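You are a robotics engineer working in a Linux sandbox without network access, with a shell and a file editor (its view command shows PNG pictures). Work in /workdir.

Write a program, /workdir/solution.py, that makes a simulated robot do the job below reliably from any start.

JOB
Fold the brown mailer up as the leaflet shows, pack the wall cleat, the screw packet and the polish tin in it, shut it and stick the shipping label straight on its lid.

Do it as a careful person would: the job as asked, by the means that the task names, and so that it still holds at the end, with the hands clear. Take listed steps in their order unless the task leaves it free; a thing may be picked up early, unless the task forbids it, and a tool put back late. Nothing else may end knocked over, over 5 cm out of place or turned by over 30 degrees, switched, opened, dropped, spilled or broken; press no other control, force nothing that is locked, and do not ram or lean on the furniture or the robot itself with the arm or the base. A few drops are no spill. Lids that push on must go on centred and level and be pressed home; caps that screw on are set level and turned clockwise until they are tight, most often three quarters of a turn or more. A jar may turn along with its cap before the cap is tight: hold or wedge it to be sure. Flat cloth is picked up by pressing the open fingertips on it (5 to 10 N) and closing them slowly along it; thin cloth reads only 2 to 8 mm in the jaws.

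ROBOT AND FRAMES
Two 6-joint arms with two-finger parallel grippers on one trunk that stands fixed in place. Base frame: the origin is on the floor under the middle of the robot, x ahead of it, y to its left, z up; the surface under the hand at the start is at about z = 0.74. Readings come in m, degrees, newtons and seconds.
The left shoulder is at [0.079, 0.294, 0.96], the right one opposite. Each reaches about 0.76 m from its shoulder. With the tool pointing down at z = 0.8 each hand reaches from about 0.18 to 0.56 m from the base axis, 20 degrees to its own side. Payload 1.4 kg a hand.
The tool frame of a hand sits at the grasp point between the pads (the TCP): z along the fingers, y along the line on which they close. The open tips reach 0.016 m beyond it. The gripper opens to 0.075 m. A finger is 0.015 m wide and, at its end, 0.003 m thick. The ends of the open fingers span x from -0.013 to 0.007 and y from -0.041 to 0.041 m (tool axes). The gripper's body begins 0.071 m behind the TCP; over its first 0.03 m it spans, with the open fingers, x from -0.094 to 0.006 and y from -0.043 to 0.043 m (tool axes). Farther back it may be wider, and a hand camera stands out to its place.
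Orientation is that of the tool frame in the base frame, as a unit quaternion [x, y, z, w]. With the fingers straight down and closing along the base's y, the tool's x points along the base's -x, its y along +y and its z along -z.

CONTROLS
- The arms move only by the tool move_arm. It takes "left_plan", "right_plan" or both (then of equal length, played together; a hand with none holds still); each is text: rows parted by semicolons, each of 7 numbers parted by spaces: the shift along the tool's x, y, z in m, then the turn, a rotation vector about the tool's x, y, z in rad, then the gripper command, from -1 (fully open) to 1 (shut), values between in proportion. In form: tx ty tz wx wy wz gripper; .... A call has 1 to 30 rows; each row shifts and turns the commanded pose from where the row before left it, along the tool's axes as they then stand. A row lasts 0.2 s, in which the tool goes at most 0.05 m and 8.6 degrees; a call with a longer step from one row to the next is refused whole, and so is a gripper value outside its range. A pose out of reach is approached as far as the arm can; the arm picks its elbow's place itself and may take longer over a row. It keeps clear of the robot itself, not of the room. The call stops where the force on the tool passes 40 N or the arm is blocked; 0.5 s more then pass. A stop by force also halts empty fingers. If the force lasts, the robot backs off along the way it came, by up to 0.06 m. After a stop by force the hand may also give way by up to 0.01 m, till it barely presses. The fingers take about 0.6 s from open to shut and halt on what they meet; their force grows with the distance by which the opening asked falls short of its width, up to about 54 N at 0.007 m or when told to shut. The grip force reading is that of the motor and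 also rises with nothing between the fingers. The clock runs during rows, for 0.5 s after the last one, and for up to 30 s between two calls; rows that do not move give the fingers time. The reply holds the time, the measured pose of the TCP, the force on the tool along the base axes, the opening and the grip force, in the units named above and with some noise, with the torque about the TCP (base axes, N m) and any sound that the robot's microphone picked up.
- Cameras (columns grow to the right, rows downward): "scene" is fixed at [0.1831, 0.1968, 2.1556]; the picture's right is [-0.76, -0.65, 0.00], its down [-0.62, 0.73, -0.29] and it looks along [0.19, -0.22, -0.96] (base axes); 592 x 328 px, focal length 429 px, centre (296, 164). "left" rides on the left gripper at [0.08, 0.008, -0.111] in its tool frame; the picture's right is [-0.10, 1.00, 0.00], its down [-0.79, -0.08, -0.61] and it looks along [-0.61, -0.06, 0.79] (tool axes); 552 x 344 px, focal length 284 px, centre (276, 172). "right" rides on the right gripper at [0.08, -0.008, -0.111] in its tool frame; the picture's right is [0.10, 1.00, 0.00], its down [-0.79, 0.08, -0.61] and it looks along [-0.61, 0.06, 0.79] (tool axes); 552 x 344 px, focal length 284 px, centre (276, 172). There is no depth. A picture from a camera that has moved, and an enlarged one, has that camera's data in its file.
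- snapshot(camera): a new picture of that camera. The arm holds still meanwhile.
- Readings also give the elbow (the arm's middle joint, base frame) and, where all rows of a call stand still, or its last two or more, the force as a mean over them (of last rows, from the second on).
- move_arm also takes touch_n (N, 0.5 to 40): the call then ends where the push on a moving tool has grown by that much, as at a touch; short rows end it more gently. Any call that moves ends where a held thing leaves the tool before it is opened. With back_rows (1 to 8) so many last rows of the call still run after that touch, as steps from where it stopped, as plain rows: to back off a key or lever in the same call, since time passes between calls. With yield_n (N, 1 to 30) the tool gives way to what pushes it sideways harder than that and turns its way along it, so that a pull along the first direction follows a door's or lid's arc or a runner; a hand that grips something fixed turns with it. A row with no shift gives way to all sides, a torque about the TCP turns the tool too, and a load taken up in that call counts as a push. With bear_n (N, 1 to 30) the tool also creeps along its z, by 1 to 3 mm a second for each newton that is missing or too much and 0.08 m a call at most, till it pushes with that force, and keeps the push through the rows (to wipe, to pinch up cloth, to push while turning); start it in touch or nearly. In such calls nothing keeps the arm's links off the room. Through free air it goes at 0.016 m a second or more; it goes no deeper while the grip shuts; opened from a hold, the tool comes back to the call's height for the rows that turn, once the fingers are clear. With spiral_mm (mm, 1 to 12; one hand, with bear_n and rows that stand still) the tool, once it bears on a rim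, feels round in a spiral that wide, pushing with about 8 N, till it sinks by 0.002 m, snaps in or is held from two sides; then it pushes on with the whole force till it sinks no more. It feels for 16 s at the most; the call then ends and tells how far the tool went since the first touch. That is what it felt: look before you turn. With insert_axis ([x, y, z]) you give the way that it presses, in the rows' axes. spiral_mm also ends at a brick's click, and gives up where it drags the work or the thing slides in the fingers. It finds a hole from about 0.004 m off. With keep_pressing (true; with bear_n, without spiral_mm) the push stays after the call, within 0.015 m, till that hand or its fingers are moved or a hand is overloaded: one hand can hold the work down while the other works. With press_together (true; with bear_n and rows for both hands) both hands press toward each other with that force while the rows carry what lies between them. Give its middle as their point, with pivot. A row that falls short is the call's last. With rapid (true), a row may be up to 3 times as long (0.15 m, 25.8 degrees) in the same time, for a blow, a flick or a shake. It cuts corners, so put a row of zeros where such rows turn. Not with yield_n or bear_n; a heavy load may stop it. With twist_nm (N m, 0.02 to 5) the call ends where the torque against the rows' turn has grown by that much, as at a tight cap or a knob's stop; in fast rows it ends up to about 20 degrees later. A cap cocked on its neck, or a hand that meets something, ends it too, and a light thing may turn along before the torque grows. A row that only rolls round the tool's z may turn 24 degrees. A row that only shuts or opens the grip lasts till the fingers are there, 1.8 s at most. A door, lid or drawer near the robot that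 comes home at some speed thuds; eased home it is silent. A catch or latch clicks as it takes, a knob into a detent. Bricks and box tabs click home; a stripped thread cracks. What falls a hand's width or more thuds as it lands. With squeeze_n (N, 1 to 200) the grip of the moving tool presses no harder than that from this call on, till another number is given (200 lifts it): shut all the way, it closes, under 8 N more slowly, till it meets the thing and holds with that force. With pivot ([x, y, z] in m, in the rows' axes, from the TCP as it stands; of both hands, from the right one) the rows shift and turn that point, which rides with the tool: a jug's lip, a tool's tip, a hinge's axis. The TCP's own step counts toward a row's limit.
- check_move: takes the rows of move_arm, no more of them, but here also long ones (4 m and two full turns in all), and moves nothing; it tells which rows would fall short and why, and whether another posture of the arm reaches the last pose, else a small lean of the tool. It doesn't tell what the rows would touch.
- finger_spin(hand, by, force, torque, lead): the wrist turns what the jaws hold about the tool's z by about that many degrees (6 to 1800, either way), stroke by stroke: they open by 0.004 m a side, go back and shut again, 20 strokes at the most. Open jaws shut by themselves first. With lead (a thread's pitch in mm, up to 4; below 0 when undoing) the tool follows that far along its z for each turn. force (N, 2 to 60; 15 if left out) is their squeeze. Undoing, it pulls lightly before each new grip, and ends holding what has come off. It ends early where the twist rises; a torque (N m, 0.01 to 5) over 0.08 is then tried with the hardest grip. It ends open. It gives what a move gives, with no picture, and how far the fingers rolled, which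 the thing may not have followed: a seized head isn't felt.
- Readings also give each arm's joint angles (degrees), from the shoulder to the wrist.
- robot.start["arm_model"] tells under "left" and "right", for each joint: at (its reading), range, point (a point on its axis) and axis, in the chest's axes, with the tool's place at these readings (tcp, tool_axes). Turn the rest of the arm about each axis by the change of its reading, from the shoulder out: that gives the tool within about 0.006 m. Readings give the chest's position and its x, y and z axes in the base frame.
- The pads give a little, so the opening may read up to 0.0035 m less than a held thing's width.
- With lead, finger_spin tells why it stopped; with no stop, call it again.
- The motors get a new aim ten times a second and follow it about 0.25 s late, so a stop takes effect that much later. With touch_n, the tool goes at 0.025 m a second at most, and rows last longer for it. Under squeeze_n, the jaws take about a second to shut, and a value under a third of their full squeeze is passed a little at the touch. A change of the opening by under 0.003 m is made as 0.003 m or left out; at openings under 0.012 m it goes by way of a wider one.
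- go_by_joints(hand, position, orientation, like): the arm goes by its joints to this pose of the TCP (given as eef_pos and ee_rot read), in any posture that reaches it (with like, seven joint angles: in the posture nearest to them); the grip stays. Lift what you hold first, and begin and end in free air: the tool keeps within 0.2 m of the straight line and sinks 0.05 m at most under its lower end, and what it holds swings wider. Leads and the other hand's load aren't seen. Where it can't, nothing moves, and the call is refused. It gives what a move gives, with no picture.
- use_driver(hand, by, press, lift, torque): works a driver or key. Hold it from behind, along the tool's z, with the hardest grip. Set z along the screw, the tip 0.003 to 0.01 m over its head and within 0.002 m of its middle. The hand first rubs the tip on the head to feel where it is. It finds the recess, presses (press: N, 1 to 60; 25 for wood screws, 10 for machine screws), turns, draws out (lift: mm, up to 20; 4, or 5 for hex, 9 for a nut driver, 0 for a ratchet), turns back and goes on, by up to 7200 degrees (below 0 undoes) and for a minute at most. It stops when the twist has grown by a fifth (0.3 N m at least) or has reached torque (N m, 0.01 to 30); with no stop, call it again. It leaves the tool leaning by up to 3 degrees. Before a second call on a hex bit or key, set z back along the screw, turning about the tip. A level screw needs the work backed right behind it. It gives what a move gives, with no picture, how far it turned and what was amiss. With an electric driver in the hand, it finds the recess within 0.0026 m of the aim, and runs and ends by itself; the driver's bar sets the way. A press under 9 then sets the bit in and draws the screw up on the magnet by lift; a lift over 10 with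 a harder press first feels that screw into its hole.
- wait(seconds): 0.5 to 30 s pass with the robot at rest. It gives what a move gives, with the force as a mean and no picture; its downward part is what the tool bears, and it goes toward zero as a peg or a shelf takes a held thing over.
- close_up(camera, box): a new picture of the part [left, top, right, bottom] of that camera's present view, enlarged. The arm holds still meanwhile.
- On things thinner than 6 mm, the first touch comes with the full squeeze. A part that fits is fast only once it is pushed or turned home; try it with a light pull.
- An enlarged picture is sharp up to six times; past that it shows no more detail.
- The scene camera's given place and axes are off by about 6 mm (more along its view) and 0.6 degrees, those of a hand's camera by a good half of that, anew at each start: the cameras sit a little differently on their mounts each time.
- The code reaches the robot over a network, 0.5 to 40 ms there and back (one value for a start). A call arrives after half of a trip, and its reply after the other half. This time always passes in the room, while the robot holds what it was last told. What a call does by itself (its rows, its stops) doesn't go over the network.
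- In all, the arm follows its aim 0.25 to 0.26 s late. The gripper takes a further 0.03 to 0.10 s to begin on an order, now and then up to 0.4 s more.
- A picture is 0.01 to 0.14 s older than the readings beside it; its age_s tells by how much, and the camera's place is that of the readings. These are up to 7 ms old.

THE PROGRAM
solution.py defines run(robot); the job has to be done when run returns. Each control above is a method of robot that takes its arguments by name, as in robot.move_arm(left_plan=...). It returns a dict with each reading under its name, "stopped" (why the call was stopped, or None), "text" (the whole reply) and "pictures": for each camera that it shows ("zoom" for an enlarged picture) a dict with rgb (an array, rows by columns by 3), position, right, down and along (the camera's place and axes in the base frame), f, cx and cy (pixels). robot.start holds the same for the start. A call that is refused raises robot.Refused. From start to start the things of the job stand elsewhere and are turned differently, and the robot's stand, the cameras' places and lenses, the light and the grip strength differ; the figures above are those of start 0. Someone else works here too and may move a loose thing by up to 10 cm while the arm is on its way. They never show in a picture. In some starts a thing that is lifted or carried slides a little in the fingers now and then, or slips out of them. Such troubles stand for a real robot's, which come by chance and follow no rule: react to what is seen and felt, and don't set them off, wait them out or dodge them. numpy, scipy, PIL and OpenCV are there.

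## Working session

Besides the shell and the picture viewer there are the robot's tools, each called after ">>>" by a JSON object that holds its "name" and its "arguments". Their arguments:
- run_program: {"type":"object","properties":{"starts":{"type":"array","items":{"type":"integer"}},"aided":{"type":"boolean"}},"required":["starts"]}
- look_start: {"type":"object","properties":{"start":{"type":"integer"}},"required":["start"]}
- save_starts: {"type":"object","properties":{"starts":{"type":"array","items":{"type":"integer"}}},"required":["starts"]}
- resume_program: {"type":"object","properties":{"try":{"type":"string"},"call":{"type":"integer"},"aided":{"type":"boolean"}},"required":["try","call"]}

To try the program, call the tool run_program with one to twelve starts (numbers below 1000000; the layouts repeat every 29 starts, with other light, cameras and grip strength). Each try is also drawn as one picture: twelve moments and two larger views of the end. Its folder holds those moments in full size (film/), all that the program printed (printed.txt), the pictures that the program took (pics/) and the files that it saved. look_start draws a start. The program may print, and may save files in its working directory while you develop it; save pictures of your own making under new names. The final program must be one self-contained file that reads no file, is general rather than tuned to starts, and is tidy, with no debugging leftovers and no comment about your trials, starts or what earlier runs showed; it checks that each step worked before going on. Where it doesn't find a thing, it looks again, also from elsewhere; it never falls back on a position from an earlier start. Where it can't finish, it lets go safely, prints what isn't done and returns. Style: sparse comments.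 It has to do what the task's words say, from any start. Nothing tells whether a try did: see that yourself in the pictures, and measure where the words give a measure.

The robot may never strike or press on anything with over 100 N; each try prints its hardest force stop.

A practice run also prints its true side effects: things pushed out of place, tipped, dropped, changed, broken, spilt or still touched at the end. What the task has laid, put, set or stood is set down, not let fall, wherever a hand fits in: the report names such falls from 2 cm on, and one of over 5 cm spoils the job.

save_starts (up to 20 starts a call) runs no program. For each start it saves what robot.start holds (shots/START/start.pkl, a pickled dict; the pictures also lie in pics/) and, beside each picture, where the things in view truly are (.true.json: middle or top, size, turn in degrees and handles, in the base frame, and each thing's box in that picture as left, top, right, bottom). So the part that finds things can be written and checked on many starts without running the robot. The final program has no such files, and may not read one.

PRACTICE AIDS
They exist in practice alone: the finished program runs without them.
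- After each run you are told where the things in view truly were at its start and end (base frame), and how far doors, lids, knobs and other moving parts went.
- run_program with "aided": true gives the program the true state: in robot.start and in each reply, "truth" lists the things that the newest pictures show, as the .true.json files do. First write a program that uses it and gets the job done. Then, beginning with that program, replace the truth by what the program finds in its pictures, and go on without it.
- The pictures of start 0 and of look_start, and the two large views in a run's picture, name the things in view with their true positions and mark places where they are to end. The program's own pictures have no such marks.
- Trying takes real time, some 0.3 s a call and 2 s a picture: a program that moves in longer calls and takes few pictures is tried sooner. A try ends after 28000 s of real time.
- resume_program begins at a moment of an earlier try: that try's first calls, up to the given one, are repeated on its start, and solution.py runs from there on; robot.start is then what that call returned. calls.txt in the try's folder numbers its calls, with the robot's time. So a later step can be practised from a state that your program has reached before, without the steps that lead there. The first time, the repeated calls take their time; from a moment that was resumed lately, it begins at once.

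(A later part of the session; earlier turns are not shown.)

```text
truly, parts that move: brown mailer right front ear turns from 90 (shut) to 0 (open) degrees: -0 at the start, -9 to 172 on the way, 89.6 at the end; brown mailer right outer wall turns from 90 (shut) to 0 (open) degrees: -0 at the start, -0 to 90.4 on the way, 89.7 at the end; brown mailer right wall top turns from 90 (shut) to 0 (open) degrees: -0 at the start, -0 to 98 on the way, 80.1 at the end; brown mailer right inner wall turns from 90 (shut) to 0 (open) degrees: -0 at the start, -0 to 111.3 on the way, 99.3 at the end; brown mailer right back ear turns from 90 (shut) to 0 (open) degrees: 0 at the start, 0 to 172 on the way, 89.6 at the end; brown mailer front wall turns from 90 (shut) to 0 (open) degrees: 0 at the start, 0 to 139.4 on the way, 89.3 at the end; brown mailer right lid wing turns from 90 (shut) to 0 (open) degrees: 0 at the start, 0 to 172 on the way, 92.9 at the end; brown mailer back wall turns from 90 (shut) to 0 (open) degrees: -0 at the start, -0 to 92.1 on the way, 91 at the end
DONE 608

start 22: the program ran to its end; ended at 1200 s after 679 calls; force stops 0; side effects: none; picture: runs/092_start22/film.png
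truly, at the start (base frame, m): brown mailer middle [0.515, -0.178, 0.741], turned -14.0 degrees; wall cleat middle [0.331, 0.3, 0.748], turned -175.0 degrees; brown mailer inside top [0.516, -0.174, 0.743], turned -14.0 degrees; screw packet middle [0.587, 0.233, 0.748], turned -179.0 degrees; polish tin middle [0.481, 0.326, 0.748], turned -159.0 degrees; shipping label middle [0.34, -0.44, 0.815], turned -67.0 degrees; brown mailer left inner wall middle [0.309, -0.125, 0.741], turned to 0.0 degrees (shut 90.0, open 0.0); brown mailer left wall top middle [0.345, -0.134, 0.741], turned to 0.0 degrees (shut 90.0, open 0.0); brown mailer left lid wing middle [0.451, 0.045, 0.741], turned to 0.0 degrees (shut 90.0, open 0.0); brown mailer left outer wall middle [0.382, -0.143, 0.741], turned to 0.0 degrees (shut 90.0, open 0.0); brown mailer left front ear middle [0.365, -0.241, 0.741], turned to -0.0 degrees (shut 90.0, open 0.0); brown mailer left back ear middle [0.414, -0.05, 0.741], turned to 0.0 degrees (shut 90.0, open 0.0); brown mailer lid middle [0.565, 0.015, 0.741], turned to 0.0 degrees (shut 90.0, open 0.0); brown mailer front wall middle [0.491, -0.274, 0.741], turned to 0.0 degrees (shut 90.0, open 0.0); brown mailer tuck flap middle [0.588, 0.106, 0.741], turned to -0.0 degrees (shut 90.0, open 0.0); brown mailer back wall middle [0.54, -0.081, 0.741], turned to -0.0 degrees (shut 90.0, open 0.0)
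truly, at the end (base frame, m): brown mailer middle [0.431, 0.0, 0.741], turned -51.0 degrees; shipping label middle [0.444, -0.016, 0.81], turned -51.0 degrees; label feeder middle [0.37, -0.427, 0.777], turned -67.0 degrees; brown mailer left wall top middle [0.369, 0.079, 0.811], turned to 79.2 degrees (shut 90.0, open 0.0); brown mailer left outer wall middle [0.366, 0.081, 0.776], turned to 89.7 degrees (shut 90.0, open 0.0); brown mailer left inner wall middle [0.371, 0.076, 0.778], turned to 100.1 degrees (shut 90.0, open 0.0); brown mailer left lid wing middle [0.375, 0.071, 0.782], turned to 92.7 degrees (shut 90.0, open 0.0); brown mailer left front ear middle [0.34, 0.056, 0.775], turned to 89.6 degrees (shut 90.0, open 0.0); brown mailer right front ear middle [0.466, -0.1, 0.775], turned to 89.6 degrees (shut 90.0, open 0.0); brown mailer front wall middle [0.38, -0.041, 0.776], turned to 89.4 degrees (shut 90.0, open 0.0); brown mailer tuck flap middle [0.382, -0.039, 0.775], turned to 88.6 degrees (shut 90.0, open 0.0); brown mailer right wall top middle [0.494, -0.078, 0.811], turned to 80.8 degrees (shut 90.0, open 0.0); brown mailer right lid wing middle [0.488, -0.07, 0.782], turned to 92.3 degrees (shut 90.0, open 0.0); brown mailer right outer wall middle [0.496, -0.08, 0.776], turned to 89.7 degrees (shut 90.0, open 0.0); brown mailer right inner wall middle [0.492, -0.075, 0.778], turned to 98.5 degrees (shut 90.0, open 0.0); brown mailer lid middle [0.432, 0.001, 0.808], turned to 91.1 degrees (shut 90.0, open 0.0)
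truly, parts that move: brown mailer left inner wall turns from 90 (shut) to 0 (open) degrees: 0 at the start, 0 to 109 on the way, 100.1 at the end; brown mailer left wall top turns from 90 (shut) to 0 (open) degrees: 0 at the start, 0 to 98.1 on the way, 79.2 at the end; brown mailer left lid wing turns from 90 (shut) to 0 (open) degrees: 0 at the start, 0 to 172 on the way, 92.7 at the end; brown mailer left outer wall turns from 90 (shut) to 0 (open) degrees: 0 at the start, 0 to 90.4 on the way, 89.7 at the end; brown mailer left front ear turns from 90 (shut) to 0 (open) degrees: -0 at the start, -23.7 to 172 on the way, 89.6 at the end; brown mailer left back ear turns from 90 (shut) to 0 (open) degrees: 0 at the start, 0 to 172 on the way, 89.6 at the end; brown mailer lid turns from 90 (shut) to 0 (open) degrees: 0 at the start, -52.7 to 91.2 on the way, 91.1 at the end; brown mailer front wall turns from 90 (shut) to 0 (open) degrees: 0 at the start, 0 to 145.1 on the way, 89.4 at the end
DONE 679

start 17: the program ran to its end; ended at 799 s after 502 calls; force stops 0; side effects: none; picture: runs/092_start17/film.png
truly, at the start (base frame, m): brown mailer middle [0.441, -0.206, 0.741], turned -98.0 degrees; wall cleat middle [0.414, 0.129, 0.748], turned 72.0 degrees; brown mailer inside top [0.445, -0.207, 0.743], turned -98.0 degrees; screw packet middle [0.63, -0.005, 0.748], turned -118.0 degrees; polish tin middle [0.658, 0.185, 0.748], turned -47.0 degrees; shipping label middle [0.451, -0.588, 0.815], turned -101.0 degrees; brown mailer right front ear middle [0.325, -0.321, 0.741], turned to -0.0 degrees (shut 90.0, open 0.0); brown mailer right inner wall middle [0.411, -0.417, 0.741], turned to 0.0 degrees (shut 90.0, open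 0.0); brown mailer right wall top middle [0.416, -0.381, 0.741], turned to 0.0 degrees (shut 90.0, open 0.0); label feeder middle [0.483, -0.594, 0.777], turned -101.0 degrees; brown mailer right outer wall middle [0.421, -0.343, 0.741], turned to 0.0 degrees (shut 90.0, open 0.0); fence lock lever middle [0.69, 0.36, 0.935], turned to -0.0 degrees (shut 0.0, open 75.0); brown mailer front wall middle [0.342, -0.192, 0.741], turned to 0.0 degrees (shut 90.0, open 0.0); brown mailer right back ear middle [0.52, -0.349, 0.741], turned to 0.0 degrees (shut 90.0, open 0.0)
truly, at the end (base frame, m): brown mailer middle [0.376, -0.093, 0.741], turned -85.0 degrees; wall cleat middle [0.414, -0.092, 0.751], turned 2.0 degrees; brown mailer inside top [0.38, -0.092, 0.743], turned -85.0 degrees; screw packet middle [0.359, -0.049, 0.751], turned -176.0 degrees; polish tin middle [0.349, -0.111, 0.751], turned -43.0 degrees; shipping label middle [0.451, -0.588, 0.815], turned -101.0 degrees; brown mailer tuck flap middle [0.44, -0.087, 0.969], turned to -0.1 degrees (shut 90.0, open 0.0); brown mailer right lid wing middle [0.451, -0.204, 0.875], turned to 0.1 degrees (shut 90.0, open 0.0); brown mailer lid middle [0.441, -0.087, 0.874], turned to 0.1 degrees (shut 90.0, open 0.0); brown mailer right wall top middle [0.385, -0.192, 0.811], turned to 83.8 degrees (shut 90.0, open 0.0); brown mailer left lid wing middle [0.408, -0.002, 0.875], turned to 100.4 degrees (shut 90.0, open 0.0); brown mailer right inner wall middle [0.384, -0.189, 0.777], turned to 95.6 degrees (shut 90.0, open 0.0); brown mailer right outer wall middle [0.385, -0.196, 0.776], turned to 89.6 degrees (shut 90.0, open 0.0); brown mailer back wall middle [0.441, -0.087, 0.776], turned to 90.2 degrees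 (shut 90.0, open 0.0); brown mailer front wall middle [0.31, -0.098, 0.776], turned to 89.5 degrees (shut 90.0, open 0.0); brown mailer left wall top middle [0.367, 0.007, 0.811], turned to 78.6 degrees (shut 90.0, open 0.0)
truly, parts that move: brown mailer right front ear turns from 90 (shut) to 0 (open) degrees: -0 at the start, -20.5 to 172 on the way, 89.6 at the end; brown mailer right inner wall turns from 90 (shut) to 0 (open) degrees: 0 at the start, 0 to 101.9 on the way, 95.6 at the end; brown mailer right wall top turns from 90 (shut) to 0 (open) degrees: 0 at the start, -0.2 to 98.1 on the way, 83.8 at the end; brown mailer right outer wall turns from 90 (shut) to 0 (open) degrees: 0 at the start, 0 to 90.4 on the way, 89.6 at the end; fence lock lever turns from 0 (shut) to 75 (open) degrees: -0 at the start, -0 to -0 on the way, -0 at the end; brown mailer front wall turns from 90 (shut) to 0 (open) degrees: 0 at the start, -0.4 to 143.9 on the way, 89.5 at the end; brown mailer right back ear turns from 90 (shut) to 0 (open) degrees: 0 at the start, 0 to 172 on the way, 89.6 at the end; brown mailer left front ear turns from 90 (shut) to 0 (open) degrees: -0 at the start, -20.5 to 172 on the way, 89.6 at the end
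FAILED fold_lid 499 Trouble('the left wing does not get folded')

start 4: the program ran to its end; ended at 865 s after 540 calls; force stops 1, the hardest at 48 N; side effects: none; picture: runs/092_start4/film.png
truly, at the start (base frame, m): brown mailer middle [0.292, -0.035, 0.741], turned -84.0 degrees; wall cleat middle [0.231, 0.339, 0.748], turned 93.0 degrees; brown mailer inside top [0.296, -0.034, 0.743], turned -84.0 degrees; screw packet middle [0.437, 0.225, 0.748], turned 112.0 degrees; polish tin middle [0.393, 0.343, 0.748], turned -48.0 degrees; shipping label middle [0.402, -0.331, 0.815], turned -116.0 degrees; brown mailer right outer wall middle [0.306, -0.172, 0.741], turned to 0.0 degrees (shut 90.0, open 0.0); brown mailer back wall middle [0.392, -0.025, 0.741], turned to -0.0 degrees (shut 90.0, open 0.0); brown mailer right back ear middle [0.404, -0.153, 0.741], turned to 0.0 degrees (shut 90.0, open 0.0); brown mailer right wall top middle [0.31, -0.21, 0.741], turned to 0.0 degrees (shut 90.0, open 0.0); brown mailer front wall middle [0.193, -0.045, 0.741], turned to 0.0 degrees (shut 90.0, open 0.0); brown mailer right front ear middle [0.207, -0.174, 0.741], turned to -0.0 degrees (shut 90.0, open 0.0); brown mailer right inner wall middle [0.314, -0.247, 0.741], turned to 0.0 degrees (shut 90.0, open 0.0); brown mailer left inner wall middle [0.27, 0.177, 0.741], turned to 0.0 degrees (shut 90.0, open 0.0); brown mailer left wall top middle [0.274, 0.14, 0.741], turned to 0.0 degrees (shut 90.0, open 0.0); brown mailer right lid wing middle [0.503, -0.132, 0.741], turned to 0.0 degrees (shut 90.0, open 0.0)
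truly, at the end (base frame, m): brown mailer middle [0.373, 0.006, 0.759], turned -79.0 degrees; wall cleat middle [0.281, 0.323, 0.748], turned 89.0 degrees; brown mailer inside top [0.378, 0.007, 0.76], turned -79.0 degrees; screw packet middle [0.47, 0.356, 0.748], turned 91.0 degrees; polish tin middle [0.393, 0.343, 0.748], turned -48.0 degrees; shipping label middle [0.402, -0.331, 0.815], turned -116.0 degrees; brown mailer left inner wall middle [0.357, 0.174, 0.817], turned to 57.8 degrees (shut 90.0, open 0.0); brown mailer left wall top middle [0.346, 0.175, 0.782], turned to 23.2 degrees (shut 90.0, open 0.0); label feeder middle [0.432, -0.345, 0.777], turned -116.0 degrees; brown mailer right inner wall middle [0.415, -0.203, 0.76], turned to 0.1 degrees (shut 90.0, open 0.0); brown mailer left outer wall middle [0.35, 0.14, 0.77], turned to 18.4 degrees (shut 90.0, open 0.0); brown mailer left front ear middle [0.326, 0.099, 0.804], turned to 89.2 degrees (shut 90.0, open 0.0); brown mailer right front ear middle [0.366, -0.099, 0.805], turned to 87.9 degrees (shut 90.0, open 0.0); brown mailer right wall top middle [0.408, -0.167, 0.76], turned to 0.0 degrees (shut 90.0, open 0.0); brown mailer right outer wall middle [0.4, -0.13, 0.76], turned to 0.2 degrees (shut 90.0, open 0.0); brown mailer left back ear middle [0.435, 0.119, 0.781], turned to 91.1 degrees (shut 90.0, open 0.0)
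truly, parts that move: brown mailer right outer wall turns from 90 (shut) to 0 (open) degrees: 0 at the start, 0 to 7.6 on the way, 0.2 at the end; brown mailer back wall turns from 90 (shut) to 0 (open) degrees: -0 at the start, -0 to 92 on the way, 37.9 at the end; brown mailer right back ear turns from 90 (shut) to 0 (open) degrees: 0 at the start, 0 to 172 on the way, 91.3 at the end; brown mailer right wall top turns from 90 (shut) to 0 (open) degrees: 0 at the start, -0.2 to 0 on the way, 0 at the end; brown mailer front wall turns from 90 (shut) to 0 (open) degrees: 0 at the start, 0 to 154.3 on the way, 84.8 at the end; brown mailer right front ear turns from 90 (shut) to 0 (open) degrees: -0 at the start, -56.2 to 172 on the way, 87.9 at the end; brown mailer right inner wall turns from 90 (shut) to 0 (open) degrees: 0 at the start, 0 to 0.2 on the way, 0.1 at the end; brown mailer left inner wall turns from 90 (shut) to 0 (open) degrees: 0 at the start, -0.1 to 123.8 on the way, 57.8 at the end
FAILED fold_sides 537 Trouble('the side walls do not get rolled in')

start 14: the program ran to its end; ended at 1181 s after 685 calls; force stops 0; side effects: none; picture: runs/092_start14/film.png
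truly, at the start (base frame, m): brown mailer middle [0.339, 0.052, 0.741], turned -116.0 degrees; wall cleat middle [0.228, 0.311, 0.748], turned -141.0 degrees; brown mailer inside top [0.343, 0.05, 0.743], turned -116.0 degrees; screw packet middle [0.509, 0.37, 0.748], turned -59.0 degrees; polish tin middle [0.509, 0.192, 0.748], turned -177.0 degrees; shipping label middle [0.248, -0.387, 0.815], turned -108.0 degrees; brown mailer right outer wall middle [0.278, -0.072, 0.741], turned to 0.0 degrees (shut 90.0, open 0.0); brown mailer right wall top middle [0.262, -0.106, 0.741], turned to 0.0 degrees (shut 90.0, open 0.0); brown mailer right front ear middle [0.193, -0.021, 0.741], turned to -0.0 degrees (shut 90.0, open 0.0); brown mailer right inner wall middle [0.245, -0.14, 0.741], turned to 0.0 degrees (shut 90.0, open 0.0); brown mailer left front ear middle [0.308, 0.211, 0.741], turned to -0.0 degrees (shut 90.0, open 0.0); brown mailer right back ear middle [0.371, -0.108, 0.741], turned to 0.0 degrees (shut 90.0, open 0.0); brown mailer front wall middle [0.25, 0.096, 0.741], turned to 0.0 degrees (shut 90.0, open 0.0); brown mailer left outer wall middle [0.4, 0.175, 0.741], turned to 0.0 degrees (shut 90.0, open 0.0); brown mailer left wall top middle [0.417, 0.209, 0.741], turned to 0.0 degrees (shut 90.0, open 0.0); brown mailer left inner wall middle [0.433, 0.243, 0.741], turned to 0.0 degrees (shut 90.0, open 0.0)
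truly, at the end (base frame, m): brown mailer middle [0.431, -0.001, 0.741], turned -70.0 degrees; shipping label middle [0.379, -0.305, 0.74], turned -42.0 degrees; label feeder middle [0.28, -0.397, 0.777], turned -108.0 degrees; brown mailer left wall top middle [0.397, 0.093, 0.811], turned to 81.1 degrees (shut 90.0, open 0.0); brown mailer left outer wall middle [0.395, 0.096, 0.776], turned to 89.7 degrees (shut 90.0, open 0.0); brown mailer left front ear middle [0.362, 0.08, 0.775], turned to 89.6 degrees (shut 90.0, open 0.0); brown mailer left inner wall middle [0.398, 0.09, 0.778], turned to 98.2 degrees (shut 90.0, open 0.0); brown mailer left lid wing middle [0.4, 0.085, 0.782], turned to 92.4 degrees (shut 90.0, open 0.0); brown mailer right front ear middle [0.432, -0.107, 0.775], turned to 89.6 degrees (shut 90.0, open 0.0); brown mailer right wall top middle [0.466, -0.095, 0.811], turned to 80.7 degrees (shut 90.0, open 0.0); brown mailer right outer wall middle [0.467, -0.098, 0.776], turned to 89.7 degrees (shut 90.0, open 0.0); brown mailer right lid wing middle [0.463, -0.086, 0.782], turned to 92.4 degrees (shut 90.0, open 0.0); brown mailer right inner wall middle [0.465, -0.091, 0.778], turned to 98.6 degrees (shut 90.0, open 0.0); fence lock lever middle [0.54, 0.56, 0.935], turned to -0.0 degrees (shut 0.0, open 75.0); brown mailer front wall middle [0.37, -0.024, 0.776], turned to 89.3 degrees (shut 90.0, open 0.0); brown mailer tuck flap middle [0.372, -0.023, 0.775], turned to 88.7 degrees (shut 90.0, open 0.0)
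truly, parts that move: brown mailer right outer wall turns from 90 (shut) to 0 (open) degrees: 0 at the start, 0 to 90.4 on the way, 89.7 at the end; brown mailer right wall top turns from 90 (shut) to 0 (open) degrees: 0 at the start, 0 to 98.2 on the way, 80.7 at the end; brown mailer right front ear turns from 90 (shut) to 0 (open) degrees: -0 at the start, -29.7 to 172 on the way, 89.6 at the end; brown mailer right inner wall turns from 90 (shut) to 0 (open) degrees: 0 at the start, 0 to 111.1 on the way, 98.6 at the end; brown mailer left front ear turns from 90 (shut) to 0 (open) degrees: -0 at the start, -29.7 to 172 on the way, 89.6 at the end; brown mailer right back ear turns from 90 (shut) to 0 (open) degrees: 0 at the start, 0 to 172 on the way, 89.6 at the end; brown mailer front wall turns from 90 (shut) to 0 (open) degrees: 0 at the start, 0 to 147.6 on the way, 89.3 at the end; brown mailer left outer wall turns from 90 (shut) to 0 (open) degrees: 0 at the start, -0.2 to 90.4 on the way, 89.7 at the end
FAILED label 682 Trouble('the label does not lie straight on the lid')

start 19: the program ran to its end; ended at 941 s after 527 calls; force stops 0; side effects: none; picture: runs/092_start19/film.png
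truly, at the start (base frame, m): brown mailer middle [0.347, 0.007, 0.741], turned -119.0 degrees; wall cleat middle [0.266, 0.359, 0.748], turned -53.0 degrees; brown mailer inside top [0.35, 0.005, 0.743], turned -119.0 degrees; screw packet middle [0.591, 0.237, 0.748], turned 155.0 degrees; polish tin middle [0.472, 0.348, 0.748], turned -30.0 degrees; shipping label middle [0.394, -0.358, 0.815], turned -76.0 degrees; brown mailer right outer wall middle [0.28, -0.114, 0.741], turned to 0.0 degrees (shut 90.0, open 0.0); brown mailer right back ear middle [0.37, -0.154, 0.741], turned to 0.0 degrees (shut 90.0, open 0.0); brown mailer right wall top middle [0.261, -0.147, 0.741], turned to 0.0 degrees (shut 90.0, open 0.0); brown mailer back wall middle [0.434, -0.042, 0.741], turned to -0.0 degrees (shut 90.0, open 0.0); brown mailer right inner wall middle [0.243, -0.179, 0.741], turned to 0.0 degrees (shut 90.0, open 0.0); brown mailer right front ear middle [0.197, -0.058, 0.741], turned to -0.0 degrees (shut 90.0, open 0.0); brown mailer front wall middle [0.259, 0.055, 0.741], turned to 0.0 degrees (shut 90.0, open 0.0); brown mailer right lid wing middle [0.464, -0.193, 0.741], turned to 0.0 degrees (shut 90.0, open 0.0); brown mailer lid middle [0.52, -0.089, 0.741], turned to -0.0 degrees (shut 90.0, open 0.0); brown mailer left outer wall middle [0.414, 0.128, 0.741], turned to 0.0 degrees (shut 90.0, open 0.0)
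truly, at the end (base frame, m): brown mailer middle [0.371, -0.001, 0.741], turned -87.0 degrees; shipping label middle [0.373, -0.024, 0.81], turned -86.0 degrees; label feeder middle [0.427, -0.348, 0.777], turned -74.0 degrees; brown mailer left wall top middle [0.365, 0.099, 0.811], turned to 79.0 degrees (shut 90.0, open 0.0); brown mailer right wall top middle [0.377, -0.101, 0.811], turned to 82.2 degrees (shut 90.0, open 0.0); brown mailer right front ear middle [0.341, -0.103, 0.775], turned to 89.6 degrees (shut 90.0, open 0.0); brown mailer left outer wall middle [0.364, 0.102, 0.776], turned to 89.7 degrees (shut 90.0, open 0.0); brown mailer right outer wall middle [0.377, -0.104, 0.776], turned to 89.7 degrees (shut 90.0, open 0.0); brown mailer left inner wall middle [0.365, 0.095, 0.778], turned to 100.3 degrees (shut 90.0, open 0.0); brown mailer left lid wing middle [0.366, 0.09, 0.782], turned to 92.4 degrees (shut 90.0, open 0.0); brown mailer right inner wall middle [0.377, -0.097, 0.777], turned to 97.1 degrees (shut 90.0, open 0.0); brown mailer right lid wing middle [0.377, -0.092, 0.782], turned to 92.7 degrees (shut 90.0, open 0.0); fence lock lever middle [0.54, 0.56, 0.935], turned to -0.0 degrees (shut 0.0, open 75.0); brown mailer lid middle [0.371, -0.001, 0.808], turned to 91.0 degrees (shut 90.0, open 0.0); brown mailer front wall middle [0.305, -0.005, 0.776], turned to 89.4 degrees (shut 90.0, open 0.0); brown mailer tuck flap middle [0.308, -0.005, 0.775], turned to 88.7 degrees (shut 90.0, open 0.0)
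truly, parts that move: brown mailer right outer wall turns from 90 (shut) to 0 (open) degrees: 0 at the start, 0 to 90.4 on the way, 89.7 at the end; brown mailer right back ear turns from 90 (shut) to 0 (open) degrees: 0 at the start, 0 to 172 on the way, 89.6 at the end; brown mailer right wall top turns from 90 (shut) to 0 (open) degrees: 0 at the start, -0.1 to 93.6 on the way, 82.2 at the end; brown mailer back wall turns from 90 (shut) to 0 (open) degrees: -0 at the start, -0 to 92 on the way, 91 at the end; brown mailer right inner wall turns from 90 (shut) to 0 (open) degrees: 0 at the start, -0.1 to 108.8 on the way, 97.1 at the end; brown mailer right front ear turns from 90 (shut) to 0 (open) degrees: -0 at the start, -27.9 to 172 on the way, 89.6 at the end; brown mailer front wall turns from 90 (shut) to 0 (open) degrees: 0 at the start, 0 to 146.9 on the way, 89.4 at the end; brown mailer right lid wing turns from 90 (shut) to 0 (open) degrees: 0 at the start, 0 to 172 on the way, 92.7 at the end
DONE 527

start 7: the program ran to its end; ended at 909 s after 507 calls; force stops 0; side effects: none; picture: runs/092_start7/film.png
truly, at the start (base frame, m): brown mailer middle [0.376, -0.009, 0.741], turned -108.0 degrees; wall cleat middle [0.611, 0.212, 0.748], turned 127.0 degrees; brown mailer inside top [0.38, -0.01, 0.743], turned -108.0 degrees; screw packet middle [0.474, 0.35, 0.748], turned 19.0 degrees; polish tin middle [0.328, 0.372, 0.748], turned 16.0 degrees; shipping label middle [0.447, -0.383, 0.815], turned -107.0 degrees; brown mailer right outer wall middle [0.333, -0.14, 0.741], turned to 0.0 degrees (shut 90.0, open 0.0); brown mailer right front ear middle [0.242, -0.101, 0.741], turned to -0.0 degrees (shut 90.0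, open 0.0); brown mailer right wall top middle [0.321, -0.176, 0.741], turned to 0.0 degrees (shut 90.0, open 0.0); brown mailer front wall middle [0.281, 0.022, 0.741], turned to 0.0 degrees (shut 90.0, open 0.0); brown mailer right inner wall middle [0.31, -0.212, 0.741], turned to 0.0 degrees (shut 90.0, open 0.0); brown mailer right back ear middle [0.43, -0.163, 0.741], turned to 0.0 degrees (shut 90.0, open 0.0); brown mailer back wall middle [0.471, -0.04, 0.741], turned to -0.0 degrees (shut 90.0, open 0.0); brown mailer left front ear middle [0.323, 0.145, 0.741], turned to -0.0 degrees (shut 90.0, open 0.0); brown mailer left inner wall middle [0.443, 0.193, 0.741], turned to 0.0 degrees (shut 90.0, open 0.0); brown mailer left wall top middle [0.431, 0.158, 0.741], turned to 0.0 degrees (shut 90.0, open 0.0)
truly, at the end (base frame, m): brown mailer middle [0.371, 0.003, 0.741], turned -86.0 degrees; shipping label middle [0.371, -0.02, 0.81], turned -86.0 degrees; brown mailer left wall top middle [0.364, 0.102, 0.811], turned to 78.3 degrees (shut 90.0, open 0.0); brown mailer right wall top middle [0.377, -0.097, 0.811], turned to 80.9 degrees (shut 90.0, open 0.0); label feeder middle [0.479, -0.392, 0.777], turned -107.0 degrees; brown mailer left outer wall middle [0.364, 0.106, 0.776], turned to 89.7 degrees (shut 90.0, open 0.0); brown mailer right front ear middle [0.341, -0.1, 0.775], turned to 89.6 degrees (shut 90.0, open 0.0); brown mailer left inner wall middle [0.364, 0.099, 0.778], turned to 101.0 degrees (shut 90.0, open 0.0); brown mailer left lid wing middle [0.365, 0.093, 0.783], turned to 92.8 degrees (shut 90.0, open 0.0); brown mailer right outer wall middle [0.377, -0.101, 0.776], turned to 89.7 degrees (shut 90.0, open 0.0); brown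 mailer right inner wall middle [0.377, -0.094, 0.778], turned to 98.4 degrees (shut 90.0, open 0.0); brown mailer right lid wing middle [0.377, -0.088, 0.783], turned to 92.4 degrees (shut 90.0, open 0.0); brown mailer lid middle [0.371, 0.003, 0.809], turned to 90.7 degrees (shut 90.0, open 0.0); brown mailer front wall middle [0.305, -0.002, 0.776], turned to 89.4 degrees (shut 90.0, open 0.0); brown mailer tuck flap middle [0.308, -0.002, 0.776], turned to 88.9 degrees (shut 90.0, open 0.0); brown mailer back wall middle [0.435, 0.007, 0.776], turned to 91.0 degrees (shut 90.0, open 0.0)
truly, parts that move: brown mailer right outer wall turns from 90 (shut) to 0 (open) degrees: 0 at the start, 0 to 90.4 on the way, 89.7 at the end; brown mailer right front ear turns from 90 (shut) to 0 (open) degrees: -0 at the start, -9.8 to 172 on the way, 89.6 at the end; brown mailer right wall top turns from 90 (shut) to 0 (open) degrees: 0 at the start, -0.1 to 98.2 on the way, 80.9 at the end; brown mailer front wall turns from 90 (shut) to 0 (open) degrees: 0 at the start, 0 to 139.7 on the way, 89.4 at the end; brown mailer right inner wall turns from 90 (shut) to 0 (open) degrees: 0 at the start, 0 to 106.9 on the way, 98.4 at the end; brown mailer right back ear turns from 90 (shut) to 0 (open) degrees: 0 at the start, 0 to 172 on the way, 89.6 at the end; brown mailer back wall turns from 90 (shut) to 0 (open) degrees: -0 at the start, -0 to 92 on the way, 91 at the end; brown mailer left front ear turns from 90 (shut) to 0 (open) degrees: -0 at the start, -9.8 to 172 on the way, 89.6 at the end
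DONE 507

start 18: the program ran to its end; ended at 916 s after 502 calls; force stops 0; side effects: none; picture: runs/092_start18/film.png
truly, at the start (base frame, m): brown mailer middle [0.325, -0.031, 0.741], turned -113.0 degrees; wall cleat middle [0.264, 0.273, 0.748], turned 13.0 degrees; brown mailer inside top [0.328, -0.032, 0.743], turned -113.0 degrees; screw packet middle [0.582, 0.302, 0.748], turned -171.0 degrees; polish tin middle [0.461, 0.323, 0.748], turned 50.0 degrees; shipping label middle [0.4, -0.392, 0.815], turned -70.0 degrees; brown mailer right outer wall middle [0.27, -0.158, 0.741], turned to 0.0 degrees (shut 90.0, open 0.0); brown mailer right back ear middle [0.364, -0.189, 0.741], turned to 0.0 degrees (shut 90.0, open 0.0); brown mailer back wall middle [0.417, -0.071, 0.741], turned to -0.0 degrees (shut 90.0, open 0.0); brown mailer right wall top middle [0.255, -0.192, 0.741], turned to 0.0 degrees (shut 90.0, open 0.0); brown mailer right front ear middle [0.183, -0.111, 0.741], turned to -0.0 degrees (shut 90.0, open 0.0); brown mailer right inner wall middle [0.24, -0.227, 0.741], turned to 0.0 degrees (shut 90.0, open 0.0); brown mailer front wall middle [0.233, 0.009, 0.741], turned to 0.0 degrees (shut 90.0, open 0.0); brown mailer right lid wing middle [0.461, -0.218, 0.741], turned to 0.0 degrees (shut 90.0, open 0.0); brown mailer lid middle [0.507, -0.109, 0.741], turned to -0.0 degrees (shut 90.0, open 0.0); brown mailer left outer wall middle [0.379, 0.096, 0.741], turned to 0.0 degrees (shut 90.0, open 0.0)
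truly, at the end (base frame, m): brown mailer middle [0.363, -0.002, 0.741], turned -84.0 degrees; shipping label middle [0.369, -0.025, 0.81], turned -84.0 degrees; label feeder middle [0.431, -0.381, 0.777], turned -71.0 degrees; brown mailer left wall top middle [0.353, 0.098, 0.811], turned to 80.5 degrees (shut 90.0, open 0.0); brown mailer right wall top middle [0.373, -0.101, 0.811], turned to 80.6 degrees (shut 90.0, open 0.0); brown mailer right front ear middle [0.337, -0.105, 0.775], turned to 89.6 degrees (shut 90.0, open 0.0); brown mailer left outer wall middle [0.352, 0.101, 0.776], turned to 89.7 degrees (shut 90.0, open 0.0); brown mailer left inner wall middle [0.353, 0.094, 0.778], turned to 98.8 degrees (shut 90.0, open 0.0); brown mailer right outer wall middle [0.373, -0.105, 0.776], turned to 89.7 degrees (shut 90.0, open 0.0); brown mailer left lid wing middle [0.354, 0.089, 0.782], turned to 92.3 degrees (shut 90.0, open 0.0); brown mailer right inner wall middle [0.372, -0.098, 0.778], turned to 98.7 degrees (shut 90.0, open 0.0); brown mailer right lid wing middle [0.372, -0.092, 0.782], turned to 92.7 degrees (shut 90.0, open 0.0); brown mailer front wall middle [0.297, -0.008, 0.776], turned to 89.3 degrees (shut 90.0, open 0.0); brown mailer lid middle [0.363, -0.002, 0.808], turned to 91.1 degrees (shut 90.0, open 0.0); brown mailer tuck flap middle [0.3, -0.008, 0.775], turned to 88.6 degrees (shut 90.0, open 0.0); fence lock lever middle [0.59, 0.51, 0.935], turned to -0.0 degrees (shut 0.0, open 75.0)
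truly, parts that move: brown mailer right outer wall turns from 90 (shut) to 0 (open) degrees: 0 at the start, 0 to 90.4 on the way, 89.7 at the end; brown mailer right back ear turns from 90 (shut) to 0 (open) degrees: 0 at the start, 0 to 172 on the way, 89.6 at the end; brown mailer back wall turns from 90 (shut) to 0 (open) degrees: -0 at the start, -0 to 92 on the way, 91 at the end; brown mailer right wall top turns from 90 (shut) to 0 (open) degrees: 0 at the start, -0.1 to 98.2 on the way, 80.6 at the end; brown mailer right front ear turns from 90 (shut) to 0 (open) degrees: -0 at the start, -29.3 to 172 on the way, 89.6 at the end; brown mailer right inner wall turns from 90 (shut) to 0 (open) degrees: 0 at the start, 0 to 109.3 on the way, 98.7 at the end; brown mailer front wall turns from 90 (shut) to 0 (open) degrees: 0 at the start, 0 to 147.5 on the way, 89.3 at the end; brown mailer right lid wing turns from 90 (shut) to 0 (open) degrees: 0 at the start, 0 to 172 on the way, 92.7 at the end
DONE 502

start 21: the program ran to its end; ended at 1060 s after 595 calls; force stops 0; side effects: none; picture: runs/092_start21/film.png
truly, at the start (base frame, m): brown mailer middle [0.38, -0.075, 0.741], turned -105.0 degrees; wall cleat middle [0.368, 0.291, 0.748], turned -76.0 degrees; brown mailer inside top [0.384, -0.076, 0.743], turned -105.0 degrees; screw packet middle [0.583, 0.116, 0.748], turned -13.0 degrees; polish tin middle [0.547, 0.244, 0.748], turned -89.0 degrees; shipping label middle [0.382, -0.481, 0.815], turned -90.0 degrees; brown mailer right front ear middle [0.251, -0.174, 0.741], turned to -0.0 degrees (shut 90.0, open 0.0); brown mailer front wall middle [0.284, -0.049, 0.741], turned to 0.0 degrees (shut 90.0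, open 0.0); brown mailer right outer wall middle [0.344, -0.208, 0.741], turned to 0.0 degrees (shut 90.0, open 0.0); brown mailer right wall top middle [0.334, -0.245, 0.741], turned to 0.0 degrees (shut 90.0, open 0.0); brown mailer right inner wall middle [0.325, -0.281, 0.741], turned to 0.0 degrees (shut 90.0, open 0.0); brown mailer right back ear middle [0.442, -0.226, 0.741], turned to 0.0 degrees (shut 90.0, open 0.0); brown mailer back wall middle [0.477, -0.101, 0.741], turned to -0.0 degrees (shut 90.0, open 0.0); brown mailer left front ear middle [0.318, 0.076, 0.741], turned to -0.0 degrees (shut 90.0, open 0.0); brown mailer left outer wall middle [0.416, 0.058, 0.741], turned to 0.0 degrees (shut 90.0, open 0.0); brown mailer left wall top middle [0.426, 0.095, 0.741], turned to 0.0 degrees (shut 90.0, open 0.0)
truly, at the end (base frame, m): brown mailer middle [0.37, -0.002, 0.741], turned -86.0 degrees; shipping label middle [0.372, -0.025, 0.81], turned -86.0 degrees; brown mailer left wall top middle [0.364, 0.098, 0.811], turned to 80.6 degrees (shut 90.0, open 0.0); brown mailer right wall top middle [0.376, -0.102, 0.811], turned to 81.5 degrees (shut 90.0, open 0.0); label feeder middle [0.415, -0.481, 0.777], turned -90.0 degrees; brown mailer right front ear middle [0.34, -0.104, 0.775], turned to 89.6 degrees (shut 90.0, open 0.0); brown mailer left outer wall middle [0.363, 0.101, 0.776], turned to 89.7 degrees (shut 90.0, open 0.0); brown mailer right outer wall middle [0.376, -0.105, 0.776], turned to 89.7 degrees (shut 90.0, open 0.0); brown mailer left inner wall middle [0.364, 0.094, 0.778], turned to 98.8 degrees (shut 90.0, open 0.0); brown mailer left lid wing middle [0.364, 0.089, 0.782], turned to 91.8 degrees (shut 90.0, open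 0.0); brown mailer right inner wall middle [0.376, -0.098, 0.777], turned to 97.8 degrees (shut 90.0, open 0.0); brown mailer right lid wing middle [0.376, -0.093, 0.782], turned to 92.1 degrees (shut 90.0, open 0.0); brown mailer lid middle [0.37, -0.002, 0.808], turned to 90.9 degrees (shut 90.0, open 0.0); brown mailer front wall middle [0.304, -0.006, 0.776], turned to 89.3 degrees (shut 90.0, open 0.0); brown mailer tuck flap middle [0.307, -0.006, 0.775], turned to 88.7 degrees (shut 90.0, open 0.0); fence lock lever middle [0.64, 0.46, 0.935], turned to -0.0 degrees (shut 0.0, open 75.0)
truly, parts that move: brown mailer right front ear turns from 90 (shut) to 0 (open) degrees: -0 at the start, -28.7 to 172 on the way, 89.6 at the end; brown mailer front wall turns from 90 (shut) to 0 (open) degrees: 0 at the start, 0 to 147.3 on the way, 89.3 at the end; brown mailer right outer wall turns from 90 (shut) to 0 (open) degrees: 0 at the start, 0 to 90.4 on the way, 89.7 at the end; brown mailer right wall top turns from 90 (shut) to 0 (open) degrees: 0 at the start, -0.1 to 98.1 on the way, 81.5 at the end; brown mailer right inner wall turns from 90 (shut) to 0 (open) degrees: 0 at the start, 0 to 109 on the way, 97.8 at the end; brown mailer right back ear turns from 90 (shut) to 0 (open) degrees: 0 at the start, 0 to 172 on the way, 89.6 at the end; brown mailer back wall turns from 90 (shut) to 0 (open) degrees: -0 at the start, -0 to 92.1 on the way, 91 at the end; brown mailer left front ear turns from 90 (shut) to 0 (open) degrees: -0 at the start, -28.7 to 172 on the way, 89.6 at the end
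DONE 595

start 24: the program ran to its end; ended at 489 s after 339 calls; force stops 0; side effects: none; picture: runs/092_start24/film.png
truly, at the start (base frame, m): brown mailer middle [0.387, -0.068, 0.741], turned -69.0 degrees; wall cleat middle [0.297, 0.239, 0.748], turned -107.0 degrees; brown mailer inside top [0.39, -0.067, 0.743], turned -69.0 degrees; screw packet middle [0.584, 0.215, 0.748], turned -124.0 degrees; polish tin middle [0.441, 0.295, 0.748], turned 49.0 degrees; shipping label middle [0.387, -0.387, 0.815], turned -110.0 degrees; brown mailer front wall middle [0.293, -0.103, 0.741], turned to 0.0 degrees (shut 90.0, open 0.0); brown mailer left inner wall middle [0.312, 0.132, 0.741], turned to 0.0 degrees (shut 90.0, open 0.0); brown mailer left wall top middle [0.325, 0.097, 0.741], turned to 0.0 degrees (shut 90.0, open 0.0); brown mailer left front ear middle [0.249, 0.018, 0.741], turned to -0.0 degrees (shut 90.0, open 0.0); brown mailer right front ear middle [0.34, -0.224, 0.741], turned to -0.0 degrees (shut 90.0, open 0.0); brown mailer left outer wall middle [0.338, 0.061, 0.741], turned to 0.0 degrees (shut 90.0, open 0.0); brown mailer left back ear middle [0.433, 0.088, 0.741], turned to 0.0 degrees (shut 90.0, open 0.0); brown mailer right outer wall middle [0.435, -0.197, 0.741], turned to 0.0 degrees (shut 90.0, open 0.0); brown mailer back wall middle [0.48, -0.033, 0.741], turned to -0.0 degrees (shut 90.0, open 0.0); brown mailer right wall top middle [0.449, -0.233, 0.741], turned to 0.0 degrees (shut 90.0, open 0.0)
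truly, at the end (base frame, m): brown mailer middle [0.402, 0.001, 0.742], turned -87.0 degrees; wall cleat middle [0.294, 0.354, 0.748], turned -90.0 degrees; brown mailer inside top [0.406, 0.001, 0.743], turned -87.0 degrees; screw packet middle [0.414, 0.354, 0.748], turned -91.0 degrees; polish tin middle [0.251, 0.289, 0.748], turned 20.0 degrees; shipping label middle [0.387, -0.387, 0.815], turned -110.0 degrees; brown mailer right back ear middle [0.48, -0.095, 0.785], turned to 90.7 degrees (shut 90.0, open 0.0); brown mailer right front ear middle [0.369, -0.101, 0.777], turned to 90.0 degrees (shut 90.0, open 0.0); brown mailer right lid wing middle [0.579, -0.109, 0.824], turned to 0.1 degrees (shut 90.0, open 0.0); brown mailer right outer wall middle [0.409, -0.137, 0.742], turned to 0.1 degrees (shut 90.0, open 0.0); brown mailer right wall top middle [0.411, -0.175, 0.742], turned to -0.1 degrees (shut 90.0, open 0.0); brown mailer lid middle [0.572, 0.009, 0.823], turned to -0.3 degrees (shut 90.0, open 0.0); brown mailer back wall middle [0.495, 0.005, 0.763], turned to 38.1 degrees (shut 90.0, open 0.0); brown mailer right inner wall middle [0.413, -0.212, 0.742], turned to 0.1 degrees (shut 90.0, open 0.0); brown mailer front wall middle [0.334, -0.003, 0.776], turned to 85.4 degrees (shut 90.0, open 0.0); brown mailer tuck flap middle [0.647, 0.013, 0.881], turned to 0.0 degrees (shut 90.0, open 0.0)
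truly, parts that move: brown mailer front wall turns from 90 (shut) to 0 (open) degrees: 0 at the start, 0 to 148.9 on the way, 85.4 at the end; brown mailer left inner wall turns from 90 (shut) to 0 (open) degrees: 0 at the start, 0 to 0 on the way, -0 at the end; brown mailer left wall top turns from 90 (shut) to 0 (open) degrees: 0 at the start, 0 to 0 on the way, -0 at the end; brown mailer left front ear turns from 90 (shut) to 0 (open) degrees: -0 at the start, -35.6 to 172 on the way, 90.3 at the end; brown mailer right front ear turns from 90 (shut) to 0 (open) degrees: -0 at the start, -35.6 to 172 on the way, 90 at the end; brown mailer left outer wall turns from 90 (shut) to 0 (open) degrees: 0 at the start, 0 to 0.3 on the way, 0 at the end; brown mailer left back ear turns from 90 (shut) to 0 (open) degrees: 0 at the start, 0 to 172 on the way, 89.7 at the end; brown mailer right outer wall turns from 90 (shut) to 0 (open) degrees: 0 at the start, 0 to 4.2 on the way, 0.1 at the end
FAILED fold_sides 336 Trouble('the side walls do not get rolled in')
```

```bash
cd /workdir && ls src tools && wc -l src/*.py && ls runs | tail -15 && cat tools/show.sh
```

```text
src:
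a_geom.py
b_arm.py
c_mailer.py
d_vision.py
d_wares.py
d_xlabel.py
e_rig.py
f_calib.py
f_plan.py
g_fold.py
h_pack.py
i_shut.py
j_label.py
k_job.py
x1.py
x2.py
x3.py
x4.py
x_base.py
x_dev.py

tools:
build.py
cal1.py
cal2.py
caldata.py
calfit.py
fit0.py
kin.py
lib.py
log.py
mont.py
names.py
reach.py
recal.py
rect.py
show.sh
stage.py
sub.py
   116 src/a_geom.py
   103 src/b_arm.py
   134 src/c_mailer.py
   212 src/d_vision.py
    59 src/d_wares.py
   107 src/d_xlabel.py
   244 src/e_rig.py
   118 src/f_calib.py
   169 src/f_plan.py
   389 src/g_fold.py
   262 src/h_pack.py
   106 src/i_shut.py
   163 src/j_label.py
   245 src/k_job.py
     2 src/x1.py
     2 src/x2.py
    17 src/x3.py
    14 src/x4.py
    32 src/x_base.py
   103 src/x_dev.py
  2597 total
091_start5
091_start6
091_start8
092_start11
092_start14
092_start15
092_start17
092_start18
092_start19
092_start21
092_start22
092_start24
092_start4
092_start5
092_start7
#!/bin/bash
# show.sh run [grep pattern]
grep -v '^ *File\|^    \|\^^\|sight \|^Traceback' runs/$1*/log.txt | grep -E "${2:-.}" | cut -c1-${3:-210}
```

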